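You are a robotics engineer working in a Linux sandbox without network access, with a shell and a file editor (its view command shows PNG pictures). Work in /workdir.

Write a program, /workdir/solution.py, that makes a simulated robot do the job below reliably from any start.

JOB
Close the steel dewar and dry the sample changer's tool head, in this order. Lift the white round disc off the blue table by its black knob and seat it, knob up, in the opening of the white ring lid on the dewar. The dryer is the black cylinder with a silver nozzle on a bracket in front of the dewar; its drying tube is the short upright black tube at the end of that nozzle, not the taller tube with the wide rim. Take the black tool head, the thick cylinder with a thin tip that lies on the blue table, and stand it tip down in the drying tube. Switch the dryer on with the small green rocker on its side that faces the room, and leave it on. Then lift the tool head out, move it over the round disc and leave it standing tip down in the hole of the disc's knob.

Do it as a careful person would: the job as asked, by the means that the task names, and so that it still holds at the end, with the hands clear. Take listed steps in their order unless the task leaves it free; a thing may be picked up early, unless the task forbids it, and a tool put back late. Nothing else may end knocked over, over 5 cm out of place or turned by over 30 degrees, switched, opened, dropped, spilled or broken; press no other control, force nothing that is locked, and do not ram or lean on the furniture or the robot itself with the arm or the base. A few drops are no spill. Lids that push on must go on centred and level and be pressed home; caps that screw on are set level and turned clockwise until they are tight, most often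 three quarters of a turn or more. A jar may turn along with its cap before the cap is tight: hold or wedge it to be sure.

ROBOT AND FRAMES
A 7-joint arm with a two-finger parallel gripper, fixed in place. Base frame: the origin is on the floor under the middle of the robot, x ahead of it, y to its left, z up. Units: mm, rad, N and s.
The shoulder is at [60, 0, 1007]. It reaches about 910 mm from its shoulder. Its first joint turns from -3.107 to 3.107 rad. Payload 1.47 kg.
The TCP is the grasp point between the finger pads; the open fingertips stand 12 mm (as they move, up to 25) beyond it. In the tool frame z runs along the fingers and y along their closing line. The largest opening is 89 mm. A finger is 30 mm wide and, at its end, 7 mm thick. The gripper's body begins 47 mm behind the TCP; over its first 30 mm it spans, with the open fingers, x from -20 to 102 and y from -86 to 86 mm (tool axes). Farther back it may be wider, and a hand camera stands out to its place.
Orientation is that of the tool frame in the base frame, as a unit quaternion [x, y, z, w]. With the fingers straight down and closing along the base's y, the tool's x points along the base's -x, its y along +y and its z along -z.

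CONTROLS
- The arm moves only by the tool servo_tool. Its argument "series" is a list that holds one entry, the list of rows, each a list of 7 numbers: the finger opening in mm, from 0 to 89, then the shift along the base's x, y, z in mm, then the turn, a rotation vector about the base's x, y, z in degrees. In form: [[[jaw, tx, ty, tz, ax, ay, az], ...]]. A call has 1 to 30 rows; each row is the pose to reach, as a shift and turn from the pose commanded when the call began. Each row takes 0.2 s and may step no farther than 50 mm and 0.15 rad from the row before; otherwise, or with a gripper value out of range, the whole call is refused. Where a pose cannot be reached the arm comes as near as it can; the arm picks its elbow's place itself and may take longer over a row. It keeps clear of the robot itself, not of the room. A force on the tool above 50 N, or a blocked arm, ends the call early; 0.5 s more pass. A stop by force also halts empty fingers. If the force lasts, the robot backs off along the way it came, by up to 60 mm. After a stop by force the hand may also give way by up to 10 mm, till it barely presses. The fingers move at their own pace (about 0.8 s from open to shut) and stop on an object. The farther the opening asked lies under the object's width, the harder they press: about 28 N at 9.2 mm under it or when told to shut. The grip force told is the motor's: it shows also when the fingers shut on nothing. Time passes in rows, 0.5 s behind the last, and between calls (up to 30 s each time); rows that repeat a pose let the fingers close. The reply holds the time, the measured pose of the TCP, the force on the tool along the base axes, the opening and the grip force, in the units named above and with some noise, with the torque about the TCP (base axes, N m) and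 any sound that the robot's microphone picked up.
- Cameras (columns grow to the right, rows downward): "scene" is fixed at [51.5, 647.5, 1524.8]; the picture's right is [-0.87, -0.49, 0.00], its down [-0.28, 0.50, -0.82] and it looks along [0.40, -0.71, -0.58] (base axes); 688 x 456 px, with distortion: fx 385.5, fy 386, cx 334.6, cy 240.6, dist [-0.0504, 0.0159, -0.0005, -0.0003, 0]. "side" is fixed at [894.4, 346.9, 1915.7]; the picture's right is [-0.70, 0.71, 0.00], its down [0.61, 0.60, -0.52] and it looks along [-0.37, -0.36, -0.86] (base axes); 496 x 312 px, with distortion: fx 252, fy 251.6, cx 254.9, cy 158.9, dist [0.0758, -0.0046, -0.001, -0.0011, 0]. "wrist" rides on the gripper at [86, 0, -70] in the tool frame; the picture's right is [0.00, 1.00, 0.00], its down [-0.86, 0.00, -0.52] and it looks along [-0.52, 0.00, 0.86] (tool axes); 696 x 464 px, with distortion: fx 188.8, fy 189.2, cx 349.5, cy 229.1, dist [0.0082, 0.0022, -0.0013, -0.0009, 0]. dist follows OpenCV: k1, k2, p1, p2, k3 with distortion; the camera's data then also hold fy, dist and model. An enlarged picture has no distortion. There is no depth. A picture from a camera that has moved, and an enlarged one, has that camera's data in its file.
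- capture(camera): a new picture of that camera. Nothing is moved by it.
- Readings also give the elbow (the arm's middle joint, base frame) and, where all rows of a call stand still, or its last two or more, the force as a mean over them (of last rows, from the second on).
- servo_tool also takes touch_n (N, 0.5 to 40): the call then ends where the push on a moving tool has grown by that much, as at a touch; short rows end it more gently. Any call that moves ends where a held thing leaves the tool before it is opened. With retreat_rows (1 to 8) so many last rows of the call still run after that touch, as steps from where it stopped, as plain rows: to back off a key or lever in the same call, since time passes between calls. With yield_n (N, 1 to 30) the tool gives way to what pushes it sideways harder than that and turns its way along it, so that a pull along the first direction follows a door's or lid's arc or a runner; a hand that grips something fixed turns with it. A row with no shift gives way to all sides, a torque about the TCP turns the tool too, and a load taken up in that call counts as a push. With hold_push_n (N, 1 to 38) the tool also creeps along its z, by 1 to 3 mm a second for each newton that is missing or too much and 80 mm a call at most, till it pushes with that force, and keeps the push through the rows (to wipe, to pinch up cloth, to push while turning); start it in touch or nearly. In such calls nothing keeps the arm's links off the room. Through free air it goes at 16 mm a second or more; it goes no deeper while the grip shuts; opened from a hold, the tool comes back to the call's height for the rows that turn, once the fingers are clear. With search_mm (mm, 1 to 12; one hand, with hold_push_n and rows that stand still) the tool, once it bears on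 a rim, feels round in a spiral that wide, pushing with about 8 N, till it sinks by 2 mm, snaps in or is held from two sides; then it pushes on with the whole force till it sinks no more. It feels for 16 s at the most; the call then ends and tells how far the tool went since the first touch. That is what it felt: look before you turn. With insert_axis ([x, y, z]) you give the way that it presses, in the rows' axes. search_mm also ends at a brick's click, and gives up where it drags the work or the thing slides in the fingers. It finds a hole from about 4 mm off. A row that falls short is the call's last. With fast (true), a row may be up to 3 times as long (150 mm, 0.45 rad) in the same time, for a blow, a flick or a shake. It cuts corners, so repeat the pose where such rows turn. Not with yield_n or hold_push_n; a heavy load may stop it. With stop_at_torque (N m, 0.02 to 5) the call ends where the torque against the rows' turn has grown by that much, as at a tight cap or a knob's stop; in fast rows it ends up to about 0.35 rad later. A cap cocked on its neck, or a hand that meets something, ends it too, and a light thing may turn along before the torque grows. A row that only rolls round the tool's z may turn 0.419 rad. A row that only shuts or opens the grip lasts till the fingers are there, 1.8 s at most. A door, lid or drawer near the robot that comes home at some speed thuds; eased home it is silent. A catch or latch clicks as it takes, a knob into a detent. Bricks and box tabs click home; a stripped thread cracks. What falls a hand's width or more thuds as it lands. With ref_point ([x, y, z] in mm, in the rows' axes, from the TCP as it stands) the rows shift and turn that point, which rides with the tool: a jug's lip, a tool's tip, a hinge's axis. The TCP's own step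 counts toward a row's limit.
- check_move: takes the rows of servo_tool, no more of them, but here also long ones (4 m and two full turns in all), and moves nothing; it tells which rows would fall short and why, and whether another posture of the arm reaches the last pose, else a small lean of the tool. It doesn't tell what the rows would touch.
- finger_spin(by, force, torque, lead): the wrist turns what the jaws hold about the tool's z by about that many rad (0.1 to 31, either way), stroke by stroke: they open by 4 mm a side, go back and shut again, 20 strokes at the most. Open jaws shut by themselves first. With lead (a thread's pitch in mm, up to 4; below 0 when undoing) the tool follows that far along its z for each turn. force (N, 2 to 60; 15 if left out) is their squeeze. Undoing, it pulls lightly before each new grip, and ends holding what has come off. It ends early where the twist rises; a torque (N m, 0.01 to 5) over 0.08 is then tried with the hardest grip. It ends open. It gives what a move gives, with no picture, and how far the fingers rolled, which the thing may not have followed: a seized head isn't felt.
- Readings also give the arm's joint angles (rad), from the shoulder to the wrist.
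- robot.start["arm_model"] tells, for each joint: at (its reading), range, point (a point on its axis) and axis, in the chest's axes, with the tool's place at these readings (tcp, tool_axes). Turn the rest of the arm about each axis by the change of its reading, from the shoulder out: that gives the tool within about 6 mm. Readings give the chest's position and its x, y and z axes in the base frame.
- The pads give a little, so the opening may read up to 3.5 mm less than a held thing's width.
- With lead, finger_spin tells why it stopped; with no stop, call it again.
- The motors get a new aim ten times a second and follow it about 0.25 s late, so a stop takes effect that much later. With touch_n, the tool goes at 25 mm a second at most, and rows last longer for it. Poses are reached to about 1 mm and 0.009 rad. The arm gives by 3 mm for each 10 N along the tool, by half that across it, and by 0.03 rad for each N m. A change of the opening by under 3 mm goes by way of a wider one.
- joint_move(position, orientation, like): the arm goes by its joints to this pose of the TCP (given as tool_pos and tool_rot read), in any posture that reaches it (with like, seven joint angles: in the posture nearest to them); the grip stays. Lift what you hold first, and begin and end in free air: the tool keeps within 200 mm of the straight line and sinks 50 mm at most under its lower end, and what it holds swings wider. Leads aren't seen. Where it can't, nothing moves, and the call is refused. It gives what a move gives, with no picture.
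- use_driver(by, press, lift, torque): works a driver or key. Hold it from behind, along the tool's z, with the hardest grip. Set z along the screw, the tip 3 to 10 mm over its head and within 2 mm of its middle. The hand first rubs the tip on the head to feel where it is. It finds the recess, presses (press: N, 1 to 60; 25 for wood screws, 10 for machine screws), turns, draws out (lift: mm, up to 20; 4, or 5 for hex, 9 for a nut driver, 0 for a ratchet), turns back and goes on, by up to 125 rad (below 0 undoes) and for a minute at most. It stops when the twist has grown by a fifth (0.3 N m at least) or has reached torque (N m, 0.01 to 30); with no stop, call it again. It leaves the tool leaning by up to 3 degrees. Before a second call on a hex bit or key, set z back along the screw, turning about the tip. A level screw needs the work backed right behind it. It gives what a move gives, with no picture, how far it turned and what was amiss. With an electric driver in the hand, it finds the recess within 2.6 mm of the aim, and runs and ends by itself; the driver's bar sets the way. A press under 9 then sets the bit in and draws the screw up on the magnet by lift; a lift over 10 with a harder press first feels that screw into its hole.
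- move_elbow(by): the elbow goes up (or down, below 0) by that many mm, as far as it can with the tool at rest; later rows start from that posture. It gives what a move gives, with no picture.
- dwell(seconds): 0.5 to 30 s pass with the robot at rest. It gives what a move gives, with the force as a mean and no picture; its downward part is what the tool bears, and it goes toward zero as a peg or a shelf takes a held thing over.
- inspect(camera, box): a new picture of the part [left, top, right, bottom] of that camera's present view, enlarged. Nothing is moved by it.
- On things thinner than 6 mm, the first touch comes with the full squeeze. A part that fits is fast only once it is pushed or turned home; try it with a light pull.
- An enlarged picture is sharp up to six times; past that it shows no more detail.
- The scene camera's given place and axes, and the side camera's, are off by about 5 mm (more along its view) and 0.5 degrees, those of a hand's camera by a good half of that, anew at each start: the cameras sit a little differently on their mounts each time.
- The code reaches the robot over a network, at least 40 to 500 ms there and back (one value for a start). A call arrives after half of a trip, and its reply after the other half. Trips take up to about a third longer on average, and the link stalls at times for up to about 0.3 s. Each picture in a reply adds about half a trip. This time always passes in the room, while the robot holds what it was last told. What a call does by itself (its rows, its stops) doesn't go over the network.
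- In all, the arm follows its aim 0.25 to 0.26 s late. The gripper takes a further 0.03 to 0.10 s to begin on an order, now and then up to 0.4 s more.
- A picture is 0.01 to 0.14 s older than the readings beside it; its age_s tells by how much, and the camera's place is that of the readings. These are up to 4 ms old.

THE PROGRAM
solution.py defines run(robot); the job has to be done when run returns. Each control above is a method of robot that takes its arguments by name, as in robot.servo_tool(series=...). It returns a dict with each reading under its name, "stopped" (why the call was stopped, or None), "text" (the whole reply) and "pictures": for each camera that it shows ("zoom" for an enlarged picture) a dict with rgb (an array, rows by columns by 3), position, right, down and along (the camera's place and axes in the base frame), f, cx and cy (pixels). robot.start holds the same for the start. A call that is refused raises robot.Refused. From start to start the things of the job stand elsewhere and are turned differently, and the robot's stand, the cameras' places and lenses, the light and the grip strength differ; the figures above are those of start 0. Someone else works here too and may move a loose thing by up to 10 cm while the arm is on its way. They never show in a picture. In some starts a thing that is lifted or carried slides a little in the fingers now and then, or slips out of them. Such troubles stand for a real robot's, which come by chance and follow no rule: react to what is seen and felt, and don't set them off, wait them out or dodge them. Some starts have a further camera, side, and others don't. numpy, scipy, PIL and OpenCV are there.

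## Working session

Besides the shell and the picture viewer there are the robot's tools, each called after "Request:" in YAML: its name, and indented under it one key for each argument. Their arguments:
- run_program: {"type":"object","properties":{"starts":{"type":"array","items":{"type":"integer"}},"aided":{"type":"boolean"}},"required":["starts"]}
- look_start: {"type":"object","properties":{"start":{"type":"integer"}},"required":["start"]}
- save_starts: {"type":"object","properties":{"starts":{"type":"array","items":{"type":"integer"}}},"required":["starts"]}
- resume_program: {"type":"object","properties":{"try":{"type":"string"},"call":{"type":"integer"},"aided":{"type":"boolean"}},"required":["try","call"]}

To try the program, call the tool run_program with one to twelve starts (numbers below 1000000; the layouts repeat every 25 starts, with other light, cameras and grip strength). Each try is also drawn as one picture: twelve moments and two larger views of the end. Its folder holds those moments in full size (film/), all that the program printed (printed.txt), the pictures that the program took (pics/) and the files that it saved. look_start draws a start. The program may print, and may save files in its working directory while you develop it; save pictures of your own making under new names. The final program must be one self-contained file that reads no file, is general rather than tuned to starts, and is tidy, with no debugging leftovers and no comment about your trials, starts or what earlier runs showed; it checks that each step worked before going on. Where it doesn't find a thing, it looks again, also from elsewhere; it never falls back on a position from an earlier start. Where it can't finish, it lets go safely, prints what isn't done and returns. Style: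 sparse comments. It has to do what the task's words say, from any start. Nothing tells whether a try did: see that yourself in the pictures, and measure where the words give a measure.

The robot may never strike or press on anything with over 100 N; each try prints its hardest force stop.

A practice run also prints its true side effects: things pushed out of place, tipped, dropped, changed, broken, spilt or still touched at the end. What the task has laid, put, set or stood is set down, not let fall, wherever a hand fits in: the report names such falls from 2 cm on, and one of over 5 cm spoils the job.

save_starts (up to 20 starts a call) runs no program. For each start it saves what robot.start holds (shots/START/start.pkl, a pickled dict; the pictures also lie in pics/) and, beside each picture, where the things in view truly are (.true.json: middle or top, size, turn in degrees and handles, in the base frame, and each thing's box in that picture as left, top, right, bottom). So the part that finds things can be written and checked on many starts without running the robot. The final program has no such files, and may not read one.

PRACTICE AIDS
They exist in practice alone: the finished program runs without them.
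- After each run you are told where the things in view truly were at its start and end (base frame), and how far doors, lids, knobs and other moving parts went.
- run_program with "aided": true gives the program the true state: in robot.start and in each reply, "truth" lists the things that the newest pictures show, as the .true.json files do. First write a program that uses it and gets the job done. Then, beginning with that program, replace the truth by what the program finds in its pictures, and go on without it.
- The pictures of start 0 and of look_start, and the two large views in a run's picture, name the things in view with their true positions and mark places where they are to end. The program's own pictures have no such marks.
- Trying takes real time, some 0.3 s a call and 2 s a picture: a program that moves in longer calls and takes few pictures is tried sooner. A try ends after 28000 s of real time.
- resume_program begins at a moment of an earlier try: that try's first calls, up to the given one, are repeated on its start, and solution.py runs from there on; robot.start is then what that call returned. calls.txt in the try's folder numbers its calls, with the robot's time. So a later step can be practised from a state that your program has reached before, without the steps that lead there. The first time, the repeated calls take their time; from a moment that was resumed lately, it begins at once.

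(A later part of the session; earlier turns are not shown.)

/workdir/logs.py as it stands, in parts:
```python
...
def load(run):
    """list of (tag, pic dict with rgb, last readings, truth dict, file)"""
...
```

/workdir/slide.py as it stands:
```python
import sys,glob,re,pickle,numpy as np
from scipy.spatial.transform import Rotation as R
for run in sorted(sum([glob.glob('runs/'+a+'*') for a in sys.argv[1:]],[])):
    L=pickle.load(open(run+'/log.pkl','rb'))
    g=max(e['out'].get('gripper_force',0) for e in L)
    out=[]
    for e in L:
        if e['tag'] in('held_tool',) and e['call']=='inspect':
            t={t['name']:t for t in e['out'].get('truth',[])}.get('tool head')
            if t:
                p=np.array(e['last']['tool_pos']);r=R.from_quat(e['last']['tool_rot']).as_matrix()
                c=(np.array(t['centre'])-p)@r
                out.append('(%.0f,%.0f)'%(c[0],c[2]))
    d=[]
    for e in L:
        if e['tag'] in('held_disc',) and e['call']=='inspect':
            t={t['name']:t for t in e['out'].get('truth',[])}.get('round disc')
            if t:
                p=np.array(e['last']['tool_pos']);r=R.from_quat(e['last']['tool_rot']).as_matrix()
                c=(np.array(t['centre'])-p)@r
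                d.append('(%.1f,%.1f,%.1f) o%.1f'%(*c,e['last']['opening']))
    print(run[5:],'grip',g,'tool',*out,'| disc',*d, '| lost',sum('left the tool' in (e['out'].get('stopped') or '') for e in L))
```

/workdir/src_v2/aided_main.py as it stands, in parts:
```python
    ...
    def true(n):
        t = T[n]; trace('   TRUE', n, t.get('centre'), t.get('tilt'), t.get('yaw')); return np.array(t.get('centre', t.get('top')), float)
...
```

Request:
run_program:
  starts: [3,10,18,22,11,12]
  aided: true

```text
start 3: the program ran to its end; ended at 804 s after 369 calls; force stops 0; side effects: tool head on the floor; picture: runs/041_start3/film.png
truly, at the start (base frame, mm): round disc middle [284.0, 557.0, 815.0], turned -121.0 degrees; ring lid seat top [493.0, 326.0, 1008.0], turned -45.0 degrees; tool head middle [21.0, 760.0, 825.0], turned -45.0 degrees; drying tube top [593.0, -119.0, 882.0], turned -45.0 degrees; dryer switch middle [456.0, -36.0, 863.0], turned to 12.0 degrees (shut 12.0, open -12.0); disc port top [284.0, 557.0, 786.0], turned -121.0 degrees; ring lid middle [493.0, 326.0, 1005.0], turned -45.0 degrees
truly, at the end (base frame, mm): round disc middle [493.0, 326.0, 1023.0], turned -121.0 degrees; ring lid seat top [493.0, 326.0, 1008.0], turned -45.0 degrees; tool head middle [459.0, -314.0, 25.0], turned -44.0 degrees; drying tube top [593.0, -119.0, 882.0], turned -45.0 degrees; dryer switch middle [456.0, -36.0, 863.0], turned to 12.0 degrees (shut 12.0, open -12.0); disc port top [493.0, 326.0, 994.0], turned -121.0 degrees
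truly, parts that move: dryer switch turns from 12 (shut) to -12 (open) degrees: 12 at the start, 12 to 12 on the way, 12 at the end; yellow cable tag turns from -70 (shut) to 70 (open) degrees: 0 at the start, 0 to 0 on the way, 0 at the end; right mirror knob turns from -150 (shut) to 150 (open) degrees: 40 at the start, 40 to 40 on the way, 40 at the end; left mirror knob turns from -150 (shut) to 150 (open) degrees: 0 at the start, 0 to 0 on the way, 0 at the end; cream cable tag turns from -70 (shut) to 70 (open) degrees: -0 at the start, -0 to -0 on the way, -0 at the end; goniometer turntable turns from -16 (shut) to 16 (open) degrees: 0 at the start, 0 to 0 on the way, 0 at the end; red stop button slides from 0 (shut) to 5 (open) mm: 0 at the start, 0 to 0 on the way, 0 at the end; scan button slides from 0 (shut) to 3 (open) mm: -0 at the start, -0 to -0 on the way, -0 at the end
stand tool in tube: a move was stopped: stopped in row 17: the held thing left the tool; the commanded pose is now the measured one
stand tool in tube: the tool head is not to be found
stand tool in tube: the tool head is not to be found
stand tool in tube: the tool head is not to be found
stand tool in tube: the tool head is not to be found
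stand tool in tube: the tool head is not to be found
Not done: stand tool in tube, switch on, stand tool in knob, clear hand

start 10: the program ran to its end; ended at 335 s after 156 calls; force stops 0; side effects: none; picture: runs/041_start10/film.png
truly, at the start (base frame, mm): round disc middle [679.0, 184.0, 815.0], turned 111.0 degrees; ring lid seat top [679.0, -168.0, 1008.0], turned -90.0 degrees; tool head middle [652.0, 472.0, 825.0], turned -90.0 degrees; drying tube top [435.0, -553.0, 882.0], turned -90.0 degrees; dryer switch middle [397.0, -397.0, 863.0], turned to 12.0 degrees (shut 12.0, open -12.0); disc port top [679.0, 184.0, 786.0], turned 111.0 degrees
truly, at the end (base frame, mm): round disc middle [680.0, -168.0, 1023.0], turned 112.0 degrees; ring lid seat top [680.0, -167.0, 1008.0], turned -90.0 degrees; tool head middle [676.0, -169.0, 1086.0], turned 16.0 degrees; drying tube top [435.0, -553.0, 882.0], turned -90.0 degrees; dryer switch middle [397.0, -397.0, 863.0], turned to -12.0 degrees (shut 12.0, open -12.0); disc port top [680.0, -168.0, 994.0], turned 112.0 degrees; ring lid middle [680.0, -167.0, 1005.0], turned -90.0 degrees; blue sample puck middle [715.0, -234.0, 862.0], turned -90.0 degrees
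truly, parts that move: dryer switch turns from 12 (shut) to -12 (open) degrees: 12 at the start, -12 to 12 on the way, -12 at the end; cream cable tag turns from -70 (shut) to 70 (open) degrees: -0 at the start, -0 to -0 on the way, -0 at the end; yellow cable tag turns from -70 (shut) to 70 (open) degrees: 0 at the start, 0 to 0 on the way, 0 at the end; right mirror knob turns from -150 (shut) to 150 (open) degrees: 40 at the start, 40 to 40 on the way, 40 at the end; left mirror knob turns from -150 (shut) to 150 (open) degrees: 0 at the start, 0 to 0 on the way, 0 at the end; goniometer turntable turns from -16 (shut) to 16 (open) degrees: 0 at the start, 0 to 0 on the way, 0 at the end; red stop button slides from 0 (shut) to 5 (open) mm: 0 at the start, 0 to 0 on the way, 0 at the end; scan button slides from 0 (shut) to 3 (open) mm: -0 at the start, -0 to -0 on the way, -0 at the end
seat disc: the knob is not between the fingers
seat disc: the disc does not lie in its seat
The dewar is closed, the dryer is on and the tool head stands in the disc's knob.

start 18: the program ran to its end; ended at 291 s after 119 calls; force stops 0; side effects: none; picture: runs/041_start18/film.png
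truly, at the start (base frame, mm): round disc middle [225.0, 636.0, 815.0], turned -118.0 degrees; ring lid seat top [528.0, 362.0, 1008.0], turned -45.0 degrees; tool head middle [56.0, 795.0, 825.0], turned -45.0 degrees; drying tube top [628.0, -84.0, 882.0], turned -45.0 degrees; disc port top [225.0, 636.0, 786.0], turned -118.0 degrees; ring lid middle [528.0, 362.0, 1005.0], turned -45.0 degrees
truly, at the end (base frame, mm): round disc middle [528.0, 361.0, 1023.0], turned -118.0 degrees; ring lid seat top [528.0, 362.0, 1008.0], turned -45.0 degrees; tool head middle [527.0, 358.0, 1086.0], turned 70.0 degrees; drying tube top [628.0, -84.0, 882.0], turned -45.0 degrees; disc port top [528.0, 361.0, 994.0], turned -118.0 degrees; ring lid middle [528.0, 362.0, 1005.0], turned -45.0 degrees
truly, parts that move: dryer switch turns from 12 (shut) to -12 (open) degrees: 12 at the start, -12 to 12 on the way, -12 at the end; right mirror knob turns from -150 (shut) to 150 (open) degrees: 40 at the start, 40 to 40 on the way, 40 at the end; left mirror knob turns from -150 (shut) to 150 (open) degrees: 0 at the start, 0 to 0 on the way, 0 at the end; cream cable tag turns from -70 (shut) to 70 (open) degrees: -0 at the start, -0 to -0 on the way, -0 at the end; yellow cable tag turns from -70 (shut) to 70 (open) degrees: 0 at the start, 0 to 0 on the way, 0 at the end; goniometer turntable turns from -16 (shut) to 16 (open) degrees: 0 at the start, 0 to 0 on the way, 0 at the end; red stop button slides from 0 (shut) to 5 (open) mm: 0 at the start, 0 to 0 on the way, 0 at the end; scan button slides from 0 (shut) to 3 (open) mm: -0 at the start, -0 to -0 on the way, -0 at the end
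The dewar is closed, the dryer is on and the tool head stands in the disc's knob.

start 22: the program ran to its end; ended at 217 s after 112 calls; force stops 0; side effects: none; picture: runs/041_start22/film.png
truly, at the start (base frame, mm): round disc middle [255.0, 583.0, 815.0], turned -31.0 degrees; ring lid seat top [528.0, 291.0, 1008.0], turned -45.0 degrees; tool head middle [56.0, 724.0, 825.0], turned -45.0 degrees; drying tube top [628.0, -154.0, 882.0], turned -45.0 degrees; dryer switch middle [491.0, -71.0, 863.0], turned to 12.0 degrees (shut 12.0, open -12.0); disc port top [255.0, 583.0, 786.0], turned -31.0 degrees; ring lid middle [528.0, 291.0, 1005.0], turned -45.0 degrees
truly, at the end (base frame, mm): round disc middle [528.0, 292.0, 1023.0], turned -29.0 degrees; ring lid seat top [528.0, 291.0, 1008.0], turned -45.0 degrees; tool head middle [528.0, 288.0, 1086.0], turned 64.0 degrees; drying tube top [628.0, -154.0, 882.0], turned -45.0 degrees; dryer switch middle [491.0, -71.0, 863.0], turned to -12.0 degrees (shut 12.0, open -12.0); disc port top [528.0, 292.0, 994.0], turned -29.0 degrees; ring lid middle [528.0, 291.0, 1005.0], turned -45.0 degrees; blue sample puck middle [600.0, 270.0, 862.0], turned -45.0 degrees
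truly, parts that move: dryer switch turns from 12 (shut) to -12 (open) degrees: 12 at the start, -12 to 12 on the way, -12 at the end; right mirror knob turns from -150 (shut) to 150 (open) degrees: 40 at the start, 40 to 40 on the way, 40 at the end; left mirror knob turns from -150 (shut) to 150 (open) degrees: 0 at the start, 0 to 0 on the way, 0 at the end; cream cable tag turns from -70 (shut) to 70 (open) degrees: -0 at the start, -0 to -0 on the way, -0 at the end; yellow cable tag turns from -70 (shut) to 70 (open) degrees: 0 at the start, 0 to 0 on the way, 0 at the end; goniometer turntable turns from -16 (shut) to 16 (open) degrees: 0 at the start, 0 to 0 on the way, 0 at the end; red stop button slides from 0 (shut) to 5 (open) mm: 0 at the start, 0 to 0 on the way, 0 at the end; scan button slides from 0 (shut) to 3 (open) mm: -0 at the start, -0 to -0 on the way, -0 at the end
The dewar is closed, the dryer is on and the tool head stands in the disc's knob.

start 11: the program ran to its end; ended at 261 s after 115 calls; force stops 0; side effects: none; picture: runs/041_start11/film.png
truly, at the start (base frame, mm): round disc middle [647.0, 237.0, 815.0], turned -177.0 degrees; ring lid seat top [629.0, -168.0, 1008.0], turned -90.0 degrees; tool head middle [602.0, 472.0, 825.0], turned -90.0 degrees; drying tube top [385.0, -554.0, 882.0], turned -90.0 degrees; dryer switch middle [347.0, -398.0, 863.0], turned to 12.0 degrees (shut 12.0, open -12.0); disc port top [647.0, 237.0, 786.0], turned -177.0 degrees; ring lid middle [629.0, -168.0, 1005.0], turned -90.0 degrees
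truly, at the end (base frame, mm): round disc middle [629.0, -169.0, 1023.0], turned -177.0 degrees; ring lid seat top [629.0, -168.0, 1008.0], turned -90.0 degrees; tool head middle [626.0, -171.0, 1086.0], turned 15.0 degrees; drying tube top [385.0, -554.0, 882.0], turned -90.0 degrees; disc port top [629.0, -169.0, 994.0], turned -177.0 degrees; ring lid middle [629.0, -168.0, 1005.0], turned -90.0 degrees; blue sample puck middle [665.0, -234.0, 862.0], turned -90.0 degrees; cream cable tag middle [618.0, -4.0, 834.0], turned to -0.0 degrees (shut -70.0, open 70.0); yellow cable tag middle [631.0, 2.0, 825.0], turned to 0.0 degrees (shut -70.0, open 70.0)
truly, parts that move: dryer switch turns from 12 (shut) to -12 (open) degrees: 12 at the start, -12 to 12 on the way, -12 at the end; cream cable tag turns from -70 (shut) to 70 (open) degrees: -0 at the start, -0 to -0 on the way, -0 at the end; yellow cable tag turns from -70 (shut) to 70 (open) degrees: 0 at the start, 0 to 0 on the way, 0 at the end; left mirror knob turns from -150 (shut) to 150 (open) degrees: 0 at the start, 0 to 0 on the way, 0 at the end; right mirror knob turns from -150 (shut) to 150 (open) degrees: 40 at the start, 40 to 40 on the way, 40 at the end; goniometer turntable turns from -16 (shut) to 16 (open) degrees: 0 at the start, 0 to 0 on the way, 0 at the end; red stop button slides from 0 (shut) to 5 (open) mm: 0 at the start, 0 to 0 on the way, 0 at the end; scan button slides from 0 (shut) to 3 (open) mm: -0 at the start, -0 to -0 on the way, -0 at the end
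The dewar is closed, the dryer is on and the tool head stands in the disc's knob.

start 12: the program ran to its end; ended at 238 s after 117 calls; force stops 0; side effects: none; picture: runs/041_start12/film.png
truly, at the start (base frame, mm): round disc middle [677.0, 153.0, 815.0], turned -31.0 degrees; ring lid seat top [679.0, -218.0, 1008.0], turned -90.0 degrees; tool head middle [652.0, 422.0, 825.0], turned -90.0 degrees; drying tube top [435.0, -604.0, 882.0], turned -90.0 degrees; disc port top [677.0, 153.0, 786.0], turned -31.0 degrees
truly, at the end (base frame, mm): round disc middle [678.0, -218.0, 1023.0], turned -31.0 degrees; ring lid seat top [679.0, -218.0, 1008.0], turned -90.0 degrees; tool head middle [674.0, -219.0, 1086.0], turned 12.0 degrees; drying tube top [435.0, -604.0, 882.0], turned -90.0 degrees; disc port top [678.0, -218.0, 994.0], turned -31.0 degrees; ring lid middle [679.0, -218.0, 1005.0], turned -90.0 degrees; blue sample puck middle [715.0, -284.0, 862.0], turned -90.0 degrees; cream cable tag middle [668.0, -54.0, 834.0], turned to -0.0 degrees (shut -70.0, open 70.0); yellow cable tag middle [681.0, -48.0, 825.0], turned to 0.0 degrees (shut -70.0, open 70.0)
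truly, parts that move: cream cable tag turns from -70 (shut) to 70 (open) degrees: -0 at the start, -0 to -0 on the way, -0 at the end; yellow cable tag turns from -70 (shut) to 70 (open) degrees: 0 at the start, 0 to 0 on the way, 0 at the end; dryer switch turns from 12 (shut) to -12 (open) degrees: 12 at the start, -12 to 12 on the way, -12 at the end; right mirror knob turns from -150 (shut) to 150 (open) degrees: 40 at the start, 40 to 40 on the way, 40 at the end; left mirror knob turns from -150 (shut) to 150 (open) degrees: 0 at the start, 0 to 0 on the way, 0 at the end; goniometer turntable turns from -16 (shut) to 16 (open) degrees: 0 at the start, 0 to 0 on the way, 0 at the end; red stop button slides from 0 (shut) to 5 (open) mm: 0 at the start, 0 to 0 on the way, 0 at the end; scan button slides from 0 (shut) to 3 (open) mm: -0 at the start, -0 to -0 on the way, -0 at the end
The dewar is closed, the dryer is on and the tool head stands in the disc's knob.
```

```bash
cd /workdir; grep -n "take_lying_tool" runs/041_start3/trace.txt | head -2; awk '/take_lying_tool/{f=1} f{print; n++} n>52{exit}' runs/041_start3/trace.txt | cut -c1-230
```

```text
63:>> take_lying_tool
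114:>> take_lying_tool
>> take_lying_tool
>> locate-head
#44 joint t=94 p=[495.1, 364.9, 1132.0] F=[0.1, 0.0, -0.3] o=88.5 q=[0.67, -0.13, 0.06, 1.96, -0.22, 0.72, 0.38]  
#45 joint t=96 p=[85.1, 674.5, 1115.3] F=[0.6, 0.2, -0.4] o=88.5 q=[1.51, 0.24, 0.03, 1.57, -0.01, 0.72, 0.01]  
#46 capture locate-head | round disc [493.0, 326.0, 1023.0] t0 y-121.0 | tool head [21.0, 760.0, 825.0] t83 y-45.0
#47 inspect measure-head | round disc [493.0, 326.0, 1023.0] t0 y-121.0 | tool head [21.0, 760.0, 825.0] t83 y-45.0
      BEST measure q=0.75 [31.8, 805.4, 815.8] tilt 83.0 az 77
#48 joint t=108 p=[20.3, 595.3, 1161.1] F=[0.2, -1.3, 0.4] o=88.5 q=[1.63, 0.3, 0.05, 1.16, -0.09, 1.46, 0.34]  
#49 servo t=112 p=[9.6, 717.6, 932.3] F=[0.0, -0.1, 0.3] o=88.5 q=[1.65, 0.77, 0.02, 1.09, -0.09, 1.07, 0.36]  
#50 inspect measure-head | round disc [493.0, 326.0, 1023.0] t0 y-121.0 | tool head [21.0, 760.0, 825.0] t83 y-45.0
      BEST measure q=0.70 [32.1, 805.7, 816.0] tilt 83.0 az 77
#51 servo t=114 p=[12.2, 727.9, 886.2] F=[0.2, -0.3, 0.3] o=88.5 q=[1.64, 0.85, 0.02, 1.09, -0.1, 0.99, 0.36]  
#52 servo t=117 p=[17.3, 739.2, 827.9] F=[0.1, 0.1, 0.1] o=88.5 q=[1.64, 0.96, 0.02, 1.05, -0.11, 0.91, 0.36]  
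#53 inspect measure-head | round disc [493.0, 326.0, 1023.0] t0 y-121.0 | tool head [21.0, 760.0, 825.0] t83 y-45.0
      BEST measure q=0.70 [32.3, 805.2, 815.7] tilt 83.0 az 77
#54 servo t=119 p=[17.2, 739.2, 828.5] F=[-0.4, 0.2, 0.2] o=29.3 q=[1.64, 0.96, 0.02, 1.05, -0.11, 0.91, 0.36]  
#55 servo t=121 p=[16.5, 738.9, 853.5] F=[0.1, 0.6, -4.4] o=29.3 q=[1.64, 0.93, 0.02, 1.04, -0.11, 0.96, 0.36]  
#56 dwell t=123 p=[16.5, 739.1, 853.9] F=[-0.3, -0.1, -4.6] o=29.3 q=[1.64, 0.93, 0.02, 1.04, -0.11, 0.96, 0.36]  
#57 joint_move REFUSED it found no way there; nothing moved
#58 servo t=130 p=[8.3, 799.7, 864.8] F=[0.5, -0.1, -4.5] o=29.3 q=[1.57, 0.92, 0.08, 1.26, -0.3, 0.3, -0.25]  
#59 servo t=137 p=[10.1, 805.2, 912.7] F=[0.6, 0.0, -4.4] o=29.3 q=[1.84, 0.95, -0.45, 1.44, -0.5, -0.41, -0.5]  
#60 servo t=140 p=[14.4, 789.4, 938.1] F=[0.7, 0.1, -4.4] o=29.3 q=[2.05, 1.03, -0.76, 1.56, -0.28, -0.69, -0.74]  
>> insert_tool
#61 joint t=145 p=[16.4, 759.4, 1199.7] F=[-0.7, -0.8, -3.8] o=29.3 q=[1.38, 0.66, -0.01, 1.27, -1.09, -0.7, -2.16]  
#62 joint t=147 p=[436.2, 588.0, 1210.9] F=[-0.2, 0.7, -5.0] o=29.9 q=[0.72, 0.43, -0.0, 1.61, -1.05, -0.78, -2.25]  
#63 joint t=150 p=[638.9, 237.3, 1211.2] F=[0.2, -0.1, -4.7] o=29.9 q=[0.08, 0.19, -0.01, 1.96, -0.99, -0.87, -2.37]  
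#64 joint t=151 p=[591.2, -117.6, 1200.4] F=[0.1, -0.2, -4.8] o=29.9 q=[-0.26, -0.04, -0.33, 2.31, -0.94, -0.95, -2.49]  
#65 dwell t=153 p=[592.0, -116.9, 1200.1] F=[-1.7, 0.3, -3.8] o=29.9 q=[-0.25, -0.04, -0.33, 2.31, -0.94, -0.95, -2.49]  
#66 inspect held_tool | round disc [493.0, 326.0, 1023.0] t0 y-121.0 | tool head [602.0, -116.0, 1173.0] t17 y17.0
      BEST held_tool q=1.00 [590.3, -116.2, 1126.8] tilt 17.5 az -173
#67 servo t=157 p=[570.4, -122.1, 1072.0] F=[-0.2, -1.0, -4.7] o=29.9 q=[-0.6, 0.49, 0.12, 2.42, -0.62, -1.65, -3.05]  
#68 dwell t=158 p=[570.4, -122.0, 1072.2] F=[0.2, -0.1, -4.5] o=29.9 q=[-0.6, 0.49, 0.12, 2.42, -0.62, -1.65, -3.05]  
#69 inspect held_tool | round disc [493.0, 326.0, 1023.0] t0 y-121.0 | tool head [588.0, -120.0, 1049.0] t0 y17.0
      BEST held_tool q=1.00 [590.7, -118.8, 1002.1] tilt 1.7 az -172
#70 servo t=160 p=[570.4, -122.0, 1072.1] F=[0.3, 0.4, -4.3] o=29.9 q=[-0.6, 0.49, 0.12, 2.42, -0.61, -1.66, -3.05]  
#71 dwell t=162 p=[570.4, -122.0, 1072.2] F=[0.4, 0.3, -4.0] o=29.9 q=[-0.6, 0.49, 0.12, 2.42, -0.61, -1.66, -3.05]  
#72 inspect held_tool | round disc [493.0, 326.0, 1023.0] t0 y-121.0 | tool head [588.0, -120.0, 1050.0] t1 y17.0
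      BEST held_tool q=1.00 [591.0, -118.4, 1002.7] tilt 1.4 az 175
#73 servo t=164 p=[572.8, -123.1, 1066.8] F=[-0.3, -0.2, -3.9] o=29.9 q=[-0.6, 0.52, 0.12, 2.4, -0.61, -1.66, -3.06]  ['out of reach, approached as far as the arm can: row 2 (row 2: joint 6, 7 at its end (1 is at the shoulder); sh
#74 joint_move REFUSED it found no way there; nothing moved
#75 servo t=171 p=[590.9, -256.8, 976.0] F=[-0.2, -0.3, -3.8] o=29.9 q=[-0.69, 0.43, 0.22, 2.45, -0.08, -1.13, -2.54]  
#76 servo t=178 p=[506.2, -332.1, 865.0] F=[-0.3, 0.8, -4.9] o=29.9 q=[-0.76, 0.36, 0.3, 2.48, 0.53, -0.64, -2.04]  
#77 servo t=185 p=[426.6, -275.5, 777.4] F=[0.5, -0.5, -3.7] o=29.9 q=[-0.44, 0.26, -0.02, 2.49, 1.18, -0.05, -1.53]  
#78 servo t=192 p=[442.9, -152.9, 770.6] F=[-0.1, 0.6, -4.3] o=29.9 q=[-0.43, 0.17, -0.05, 2.56, 1.53, 0.46, -0.8]  
#79 servo t=196 p=[485.7, -107.0, 815.8] F=[0.6, 0.2, -0.1] o=0.0 q=[-0.45, 0.11, -0.03, 2.58, 1.78, 0.71, -0.49] stopped in row 17: the held thing left the tool; the commanded pose is now the measured on ['heard: thud']
!! stand_tool after call 79: a move was stopped: stopped in row 17: the held thing left the tool; the commanded pose is now the measured one
>> recover
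#80 dwell t=198 p=[484.3, -106.8, 814.2] F=[0.5, 0.5, 0.5] o=0.0 q=[-0.45, 0.11, -0.03, 2.58, 1.78, 0.71, -0.49]  
#81 servo t=200 p=[484.3, -106.8, 814.3] F=[-0.5, -0.9, -0.4] o=88.6 q=[-0.45, 0.11, -0.03, 2.58, 1.78, 0.71, -0.49]  
#82 servo t=202 p=[450.8, -123.7, 843.5] F=[-0.7, -0.4, -0.5] o=88.6 q=[-0.5, -0.05, -0.08, 2.67, 1.61, 0.74, -0.38]  
>> stand_tool
>> take_lying_tool
>> locate-head
```

View /workdir/runs/041_start3/film.png

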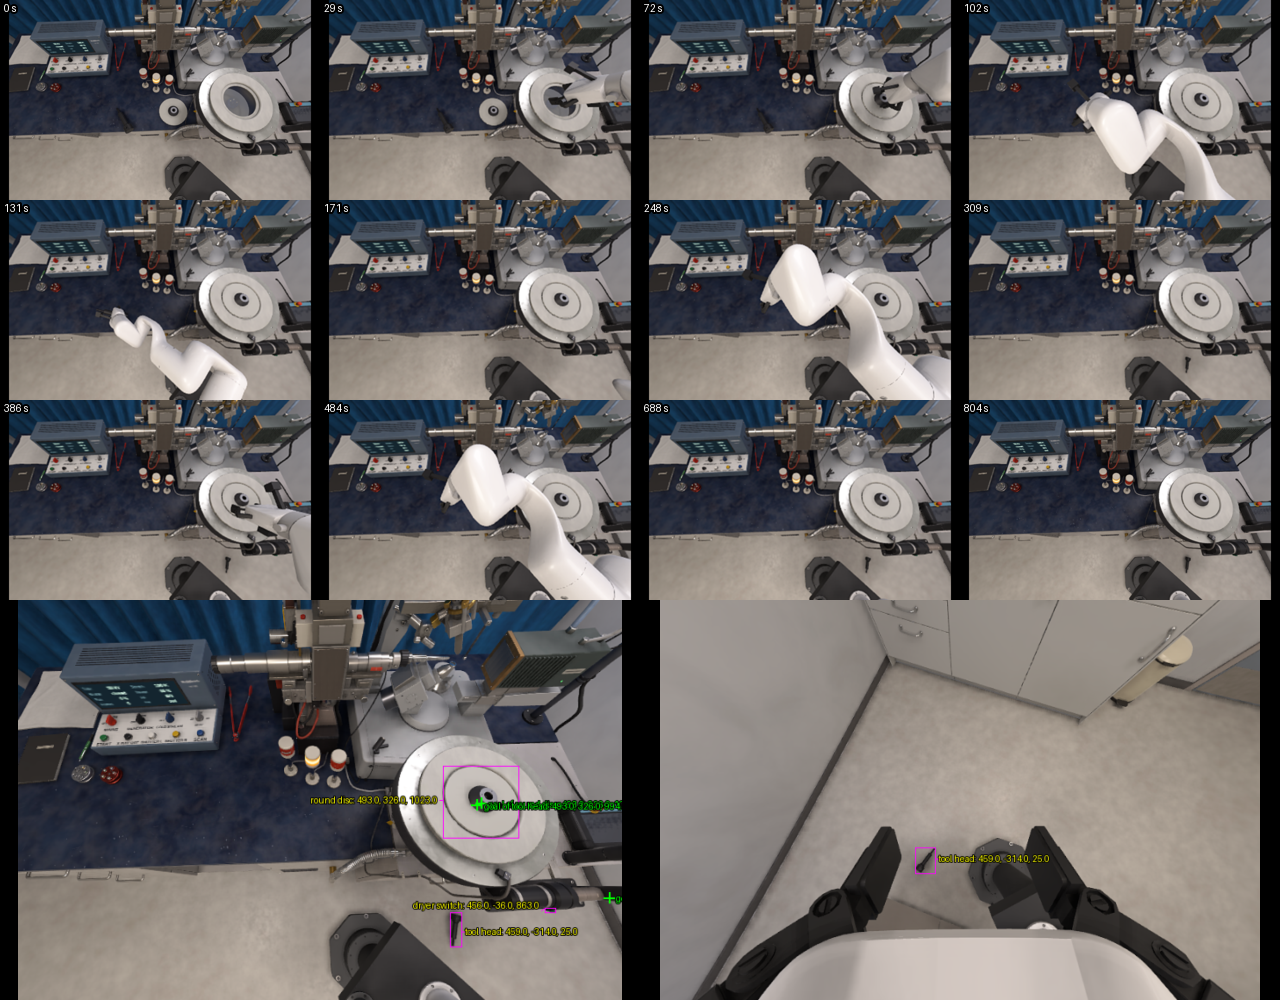

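```bash
cd /workdir; python3 - <<'E'
import pickle,numpy as np
s=pickle.load(open('shots/3/start.pkl','rb'))
m=s['arm_model']
for k,v in m.items(): print(k,v)
E
cat t30.py; for r in 041_start10 041_start18 041_start22 041_start11 041_start12 040_start19 040_start4 040_start24; do echo == $r; grep -c REFUSED runs/$r/trace.txt; grep -c "out of" runs/$r/trace.txt; awk '/insert_tool/{f=1} f&&/dwell/{print; n++; if(n==2){f=0;n=0}}' runs/$r/trace.txt | cut -c1-150; done
```

```text
at [1.17653, -0.3557, -0.38816, 1.2425, -0.1672, 2.2232, -2.43351]
range [[-3.05433, 3.05433], [-2.02458, 2.05949], [-3.05433, 3.05433], [-0.05236, 3.15905], [-3.05433, 3.05433], [-1.65806, 3.10669], [-3.05433, 3.05433]]
point [[60.0, 0.0, 0.0], [60.0, 0.0, 0.0], [20.8, -94.2, 274.7], [56.6, -59.8, 291.6], [236.3, 77.3, 560.3], [236.3, 77.3, 560.3], [294.1, 126.8, 463.4]]
axis [[0.0, 0.0, 1.0], [-0.9233, 0.3841, 0.0], [-0.1338, -0.3216, 0.9374], [-0.7184, 0.6831, 0.1318], [0.6031, 0.517, 0.6074], [-0.6507, 0.7594, -0.0003], [0.0005, 0.0, -1.0]]
slides [False, False, False, False, False, False, False]
tcp [294.2, 126.7, 313.6]
tool_axes [[-1.0, -0.0004, -0.0005], [-0.0004, 1.0, 0.0], [0.0005, 0.0, -1.0]]
import sys,pickle,json,glob,numpy as np
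sys.path.insert(0,'v'); from sol import *
np.set_printoptions(precision=2,suppress=True,linewidth=220)
seen=set(); OFF=float(sys.argv[1]); ROLL=float(sys.argv[2])
for s in (0,1,2,3,4,8,15,19):
    S=pickle.load(open(f'shots/{s}/start.pkl','rb')); K=Kinematics(S)
    T={}
    for f in glob.glob(f'shots/{s}/pics/*.true.json'):
        d=json.load(open(f)); d=d if isinstance(d,list) else d.get('things',d)
        for t in d: T[t['name']]=t
    L=T.get('ring lid') or T['ring lid seat']; lid=np.array(L.get('centre') or L['top'],float); yaw=L['yaw']+90
    W=lambda u,v,z: at_height(lid+turn(yaw*UP)@[u,v,0],z)
    rad=lambda p: bearing(p-K.shoulder)
    a=aim(32+yaw,83)[:,2]; g=W(-27,640,825)-20*a+6*UP
    for lean in range(13,30):
        r=aim(32+yaw,lean); q,c=K.posture(g+25*UP,r,np.zeros(7))
        if q is not None and q[3]>0.7: break
    print(s,'r=%.0f lean'%(norm((g-K.shoulder)[:2])),lean,q)
    w=g+110*UP+70*heading(yaw); q1,c=K.posture(w,aim(rad(w),75,ROLL),q)
    w2=at_height(w,1200); q2,c=K.posture(w2,aim(rad(w)+OFF,90,180),q1)
    pts=np.array([[105,0,44],[102,21,-47],[102,-21,-47],[0,86,-47],[0,-86,-47],[-68,0,10],[0,0,25]])
    for n,(qa,qb) in (('W1',(q,q1)),('W2',(q1,q2))):
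        F=[K.forward(qa+(qb-qa)*k)[:2] for k in np.linspace(0,1,6)]
        print('    ',n,qb,'low',np.round([(p+pts@r.T)[:,2].min() for p,r in F]),'tcp',np.round([p[2] for p,r in F]),'r',np.round([norm((p-K.shoulder)[:2]) for p,r in F]))
    for name,p in (('tube',W(-244,-386,994)),('knob',W(0,0,1106))):
        print('    ',name,*[K.posture(p,aim(rad(p)+OFF,t,180),q2)[0] for t in (70,90)])
== 041_start10
0
0
#102 dwell t=230 p=[437.7, -552.3, 1200.1] F=[-0.3, -0.2, -3.9] o=29.0 q=[-1.22, 0.33, -0.05, 1.82, -0.93, -0.83, -2.39]  
#105 dwell t=235 p=[414.4, -537.5, 1076.6] F=[-0.8, -0.3, -4.6] o=29.0 q=[-1.22, 0.32, -0.1, 1.92, -1.28, -0.69, -2.18]  
#141 dwell t=312 p=[680.5, -169.8, 1199.8] F=[0.0, -0.7, -3.0] o=29.2 q=[-0.51, -0.02, 0.16, 1.96, 2.22, 0.56, 0.84]  
#144 dwell t=317 p=[676.6, -168.9, 1187.1] F=[0.0, -0.5, -4.6] o=29.2 q=[-0.48, -0.02, 0.18, 1.9, 1.28, 0.37, 1.74]  
== 041_start18
2
0
#68 dwell t=179 p=[628.4, -82.5, 1200.2] F=[0.2, -0.4, -4.8] o=29.2 q=[-0.22, -0.25, -0.02, 2.2, 2.22, 0.57, 0.83]  
#71 dwell t=184 p=[624.8, -84.6, 1070.2] F=[-0.4, -0.1, -4.7] o=29.2 q=[-0.18, -0.14, 0.01, 2.24, 1.83, 0.36, 1.14]  
#107 dwell t=270 p=[528.6, 359.7, 1200.1] F=[0.4, 0.2, -4.6] o=29.0 q=[0.55, -0.2, 0.01, 2.14, 2.22, 0.58, 0.83]  
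#110 dwell t=275 p=[524.1, 355.3, 1182.1] F=[0.1, -0.1, -3.9] o=29.0 q=[0.57, -0.2, 0.05, 2.11, 1.57, 0.38, 1.46]  
== 041_start22
0
0
#61 dwell t=120 p=[628.2, -152.4, 1200.3] F=[-1.2, -0.5, -3.4] o=29.3 q=[-0.57, 0.09, -0.03, 2.15, -0.92, -0.92, -2.46]  
#64 dwell t=125 p=[620.9, -153.0, 1078.8] F=[-0.3, -0.5, -4.4] o=29.3 q=[-0.54, 0.23, -0.05, 2.31, -0.83, -1.01, -2.7]  
#100 dwell t=199 p=[528.4, 292.3, 1200.1] F=[0.3, 0.8, -4.5] o=29.3 q=[0.44, -0.33, 0.02, 2.27, 2.21, 0.57, 0.85]  
#103 dwell t=202 p=[525.6, 288.1, 1188.6] F=[0.1, -0.3, -4.1] o=29.3 q=[0.47, -0.34, 0.04, 2.22, 1.54, 0.38, 1.49]  
== 041_start11
0
0
#61 dwell t=144 p=[386.2, -553.2, 1200.0] F=[0.0, 0.0, -3.7] o=28.9 q=[-1.29, 0.24, -0.06, 1.94, -0.92, -0.86, -2.42]  
#64 dwell t=150 p=[377.6, -548.3, 1078.8] F=[-0.3, 0.3, -4.0] o=28.9 q=[-1.26, 0.32, -0.11, 2.08, -0.96, -0.85, -2.51]  
#103 dwell t=239 p=[629.7, -169.1, 1199.4] F=[0.3, 0.2, -4.0] o=29.4 q=[-0.38, -0.18, 0.0, 2.13, 2.23, 0.57, 0.82]  
#106 dwell t=243 p=[625.7, -170.0, 1188.8] F=[0.5, 0.1, -3.9] o=29.4 q=[-0.35, -0.19, 0.02, 2.08, 1.65, 0.37, 1.39]  
== 041_start12
0
0
#60 dwell t=132 p=[435.0, -604.2, 1199.6] F=[0.3, -0.5, -4.2] o=29.3 q=[-1.24, 0.47, -0.06, 1.6, -0.98, -0.79, -2.31]  
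#63 dwell t=137 p=[430.4, -601.0, 1076.9] F=[-1.7, -0.4, -3.7] o=29.3 q=[-1.22, 0.52, -0.1, 1.68, -1.17, -0.7, -2.22]  
#99 dwell t=211 p=[678.6, -218.2, 1199.1] F=[-0.2, 0.1, -3.7] o=29.1 q=[-0.62, 0.02, 0.21, 1.91, 2.24, 0.55, 0.82]  
#102 dwell t=215 p=[674.1, -218.4, 1184.4] F=[-0.8, 0.2, -4.5] o=29.1 q=[-0.59, 0.02, 0.22, 1.87, 1.39, 0.35, 1.62]  
== 040_start19
1
0
#65 dwell t=137 p=[186.2, -651.4, 1200.4] F=[0.1, 0.2, -4.1] o=29.2 q=[-1.61, 0.31, -0.06, 1.85, -0.92, -0.85, -2.4]  
#68 dwell t=142 p=[190.0, -661.8, 1077.9] F=[0.2, 0.3, -4.0] o=29.2 q=[-1.57, 0.53, -0.06, 1.94, -0.7, -1.04, -2.7]  
#104 dwell t=216 p=[428.4, -268.2, 1199.6] F=[0.3, -1.0, -4.6] o=29.2 q=[-0.74, -0.69, -0.01, 2.56, 2.09, 0.55, 0.98]  
#107 dwell t=220 p=[425.1, -267.3, 1182.3] F=[-0.8, -0.2, -4.4] o=29.2 q=[-0.74, -0.69, 0.04, 2.52, 1.35, 0.43, 1.68]  
== 040_start4
2
0
#88 dwell t=204 p=[628.1, -81.8, 1199.3] F=[-0.5, 0.0, -3.6] o=29.0 q=[-0.22, -0.26, -0.02, 2.2, 2.22, 0.57, 0.83]  
#91 dwell t=209 p=[627.2, -84.9, 1074.1] F=[-1.0, -0.4, -3.8] o=29.0 q=[-0.18, -0.13, 0.01, 2.23, 1.8, 0.36, 1.16]  
#127 dwell t=286 p=[529.0, 360.8, 1199.5] F=[-0.4, -0.5, -3.6] o=29.4 q=[0.55, -0.19, 0.01, 2.14, 2.23, 0.57, 0.83]  
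#130 dwell t=289 p=[524.8, 355.9, 1182.2] F=[-0.2, -0.3, -4.0] o=29.4 q=[0.58, -0.2, 0.05, 2.1, 1.56, 0.36, 1.47]  
== 040_start24
0
0
#63 dwell t=153 p=[385.6, -553.0, 1199.7] F=[-0.4, -0.9, -4.4] o=29.2 q=[-1.29, 0.25, -0.05, 1.94, -0.91, -0.87, -2.43]  
#66 dwell t=159 p=[384.6, -552.2, 1070.1] F=[-0.9, -0.1, -3.2] o=29.2 q=[-1.28, 0.3, -0.09, 1.94, -1.27, -0.66, -2.2]  
#108 dwell t=249 p=[626.4, -171.0, 1200.2] F=[0.3, 0.3, -4.0] o=29.0 q=[-0.36, -0.2, -0.02, 2.14, 2.23, 0.57, 0.83]  
#111 dwell t=254 p=[619.8, -171.5, 1182.1] F=[0.0, -0.4, -4.1] o=29.0 q=[-0.33, -0.2, 0.01, 2.1, 1.54, 0.36, 1.48]  
```

```bash
cd /workdir; cat v/sol.py | head -20; python3 slide.py 040 041; grep -h "inspect standing_tool" runs/04[01]*/trace.txt | sed 's/.*| tool head/tool head/' | paste - - - | head -12;  grep -h "BEST standing_tool" runs/04[01]*/trace.txt | cut -c20-80| paste - - - | head -12
```

```text
"""Close the dewar, dry the tool head and stand it in the disc. Units: mm, degrees, N."""
from copy import copy
from itertools import cycle
from typing import NamedTuple

import cv2
import numpy as np
from scipy.ndimage import gaussian_filter1d
from scipy.optimize import least_squares
from scipy.spatial.transform import Rotation

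UP = np.array([0.0, 0.0, 1.0])
OPEN, SHUT = 89.0, 0.0
TABLE, SEAT, MOUTH = 800.0, 1008.0, 926.5  # heights of the table, the seat in the lid and the tube's mouth
CLEAR, CARRY = 1160.0, 1200.0  # heights at which the empty hand and the hand with the tool head cross the station
DISC_TOP, KNOB_TOP = 8.0, 31.0  # above the disc's underside
KNOB_GRIP = 68.5  # a smaller opening means that the fingers have left the knob's foot
TIP, NECK = 45.0, -67.0  # the tool head's tip and the grip under its collar, along its axis from its shoulder
SLANT = 70.0  # between the fingers and the held tool head, whose tip is on the camera's side
CAMERA_CORNER = np.array([108.0, 0.0, -85.0])  # in the tool frame
040_start19 grip 24.3 tool (29,-13) (29,-12) (20,9) (20,8) | disc | lost 0
040_start24 grip 28.6 tool (19,9) (26,11) (27,11) (26,11) (18,9) (18,8) | disc | lost 0
040_start4 grip 22.6 tool (24,9) (24,9) (19,8) (20,8) | disc | lost 1
041_start10 grip 21.7 tool (18,32) (22,32) (24,9) (25,10) (25,9) | disc | lost 0
041_start11 grip 28.6 tool (27,13) (27,14) (27,13) (26,9) (26,9) | disc | lost 0
041_start12 grip 28.5 tool (27,11) (27,11) (22,9) (22,10) (22,10) (22,10) | disc | lost 0
041_start18 grip 21.4 tool (19,12) (19,12) (19,9) (18,9) | disc | lost 0
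041_start22 grip 28.5 tool (28,9) (28,9) (26,9) (26,9) | disc | lost 0
041_start3 grip 28.5 tool (27,10) (27,10) (27,10) | disc | lost 1
tool head [187.0, -647.0, 975.0] t0 y-48.0	tool head [187.0, -647.0, 975.0] t0 y-48.0	tool head [425.0, -268.0, 1086.0] t0 y-5.0
tool head [382.0, -551.0, 975.0] t0 y-30.0	tool head [382.0, -551.0, 975.0] t0 y-30.0	tool head [624.0, -170.0, 1086.0] t0 y13.0
tool head [626.0, -86.0, 975.0] t0 y24.0	tool head [626.0, -86.0, 975.0] t0 y24.0	tool head [527.0, 357.0, 1086.0] t0 y70.0
tool head [433.0, -553.0, 975.0] t0 y-25.0	tool head [433.0, -553.0, 975.0] t0 y-25.0	tool head [676.0, -169.0, 1086.0] t0 y16.0
tool head [382.0, -554.0, 975.0] t0 y-28.0	tool head [382.0, -554.0, 975.0] t0 y-28.0	tool head [626.0, -171.0, 1086.0] t0 y15.0
tool head [432.0, -603.0, 975.0] t0 y-26.0	tool head [432.0, -603.0, 975.0] t0 y-26.0	tool head [674.0, -219.0, 1086.0] t0 y12.0
tool head [621.0, -85.0, 975.0] t7 y24.0	tool head [621.0, -85.0, 975.0] t7 y24.0	tool head [527.0, 358.0, 1086.0] t0 y70.0
tool head [624.0, -156.0, 975.0] t5 y17.0	tool head [624.0, -156.0, 975.0] t5 y17.0	tool head [528.0, 288.0, 1086.0] t0 y64.0
_tool q=0.91 [190.5, -652.1, 927.5] tilt 1.7 az -75	_tool q=0.88 [190.7, -652.0, 927.5] tilt 1.5 az -73	_tool q=0.83 [429.6, -268.0, 1039.5] tilt 0.6 az -33
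_tool q=0.86 [387.0, -554.1, 926.7] tilt 1.7 az -51	_tool q=0.88 [387.0, -554.4, 926.6] tilt 1.8 az -54	_tool q=0.84 [626.4, -168.0, 1038.9] tilt 0.1 az 71
_tool q=0.88 [632.1, -83.4, 927.3] tilt 1.7 az 12	_tool q=0.88 [631.9, -83.4, 927.5] tilt 1.5 az 14	_tool q=0.70 [527.4, 359.8, 1039.9] tilt 1.3 az -160
_tool q=0.89 [437.6, -555.1, 927.7] tilt 1.1 az -51	_tool q=0.88 [437.8, -555.7, 927.2] tilt 1.2 az -54	_tool q=0.83 [683.6, -168.3, 1039.0] tilt 2.0 az -12
_tool q=0.88 [386.2, -556.8, 927.0] tilt 1.5 az -66	_tool q=0.83 [385.4, -556.0, 927.1] tilt 0.9 az -65	_tool q=0.69 [630.2, -170.5, 1039.0] tilt 0.8 az -16
_tool q=0.86 [436.0, -605.9, 927.8] tilt 1.2 az -63	_tool q=0.84 [436.2, -606.3, 927.6] tilt 1.6 az -60	_tool q=0.80 [679.0, -218.1, 1039.5] tilt 0.7 az -17
_tool q=0.78 [627.0, -83.8, 928.0] tilt 7.0 az -7	_tool q=0.83 [631.9, -83.7, 928.0] tilt 9.3 az -5	_tool q=0.73 [526.5, 360.0, 1039.7] tilt 1.5 az -147
_tool q=0.92 [624.4, -155.2, 928.0] tilt 3.9 az -159	_tool q=0.92 [624.0, -154.9, 927.3] tilt 4.2 az -163	_tool q=0.80 [531.4, 293.8, 1039.3] tilt 0.8 az 53
```

```bash
cd /workdir; cat > layouts.py <<'E'
import pickle,json,glob,numpy as np
def layout(s):
    S=pickle.load(open(f'shots/{s}/start.pkl','rb'))
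    T={}
    for f in glob.glob(f'shots/{s}/pics/*.true.json'):
        d=json.load(open(f)); d=d if isinstance(d,list) else d.get('things',d)
        for t in d: T[t['name']]=t
    L=T.get('ring lid') or T['ring lid seat']; lid=np.array(L.get('centre') or L['top'],float); yaw=L['yaw']+90
    return S,T,lid,yaw
if __name__=='__main__':
    for s in range(25):
        S,T,lid,yaw=layout(s); print(s,lid[:2],yaw,T.get('tool head',{}).get('centre'),np.round(S['chest position']))
E
python3 layouts.py
```

```text
0 [ 679. -218.] 0.0 [652.0, 422.0, 825.0] [  -0.    0. 1007.]
1 [ 679. -168.] 0.0 [652.0, 472.0, 825.0] [  -0.    0. 1007.]
2 [528. 291.] 45.0 [56.0, 724.0, 825.0] [  -0.   -0. 1007.]
3 [493. 326.] 45.0 [21.0, 760.0, 825.0] [  -0.   -0. 1007.]
4 [528. 362.] 45.0 [56.0, 795.0, 825.0] [  -0.    0. 1007.]
5 [528. 362.] 45.0 [56.0, 795.0, 825.0] [  -0.    0. 1007.]
6 [563. 326.] 45.0 [91.0, 760.0, 825.0] [  -0.   -0. 1007.]
7 [ 629. -168.] 0.0 [602.0, 472.0, 825.0] [   0.   -0. 1007.]
8 [ 479. -318.] 0.0 [452.0, 322.0, 825.0] [  -0.   -0. 1007.]
9 [528. 291.] 45.0 [56.0, 724.0, 825.0] [  -0.    0. 1007.]
10 [ 679. -168.] 0.0 [652.0, 472.0, 825.0] [  -0.    0. 1007.]
11 [ 629. -168.] 0.0 [602.0, 472.0, 825.0] [  -0.   -0. 1007.]
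12 [ 679. -218.] 0.0 [652.0, 422.0, 825.0] [  -0.    0. 1007.]
13 [ 629. -218.] 0.0 [602.0, 422.0, 825.0] [  -0.   -0. 1007.]
14 [528. 291.] 45.0 [56.0, 724.0, 825.0] [   0.   -0. 1007.]
15 [493. 255.] 45.0 [21.0, 689.0, 825.0] [  -0.   -0. 1007.]
16 [528. 362.] 45.0 [56.0, 795.0, 825.0] [   0.    0. 1007.]
17 [ 629. -168.] 0.0 [602.0, 472.0, 825.0] [  -0.   -0. 1007.]
18 [528. 362.] 45.0 [56.0, 795.0, 825.0] [   0.   -0. 1007.]
19 [ 429. -268.] 0.0 [402.0, 372.0, 825.0] [  -0.   -0. 1007.]
20 [599. 291.] 45.0 [127.0, 725.0, 825.0] [   0.    0. 1007.]
21 [ 629. -218.] 0.0 [602.0, 422.0, 825.0] [   0.   -0. 1007.]
22 [528. 291.] 45.0 [56.0, 724.0, 825.0] [  -0.   -0. 1007.]
23 [ 679. -168.] 0.0 [652.0, 472.0, 825.0] [   0.    0. 1007.]
24 [ 629. -168.] 0.0 [602.0, 472.0, 825.0] [   0.   -0. 1007.]
```

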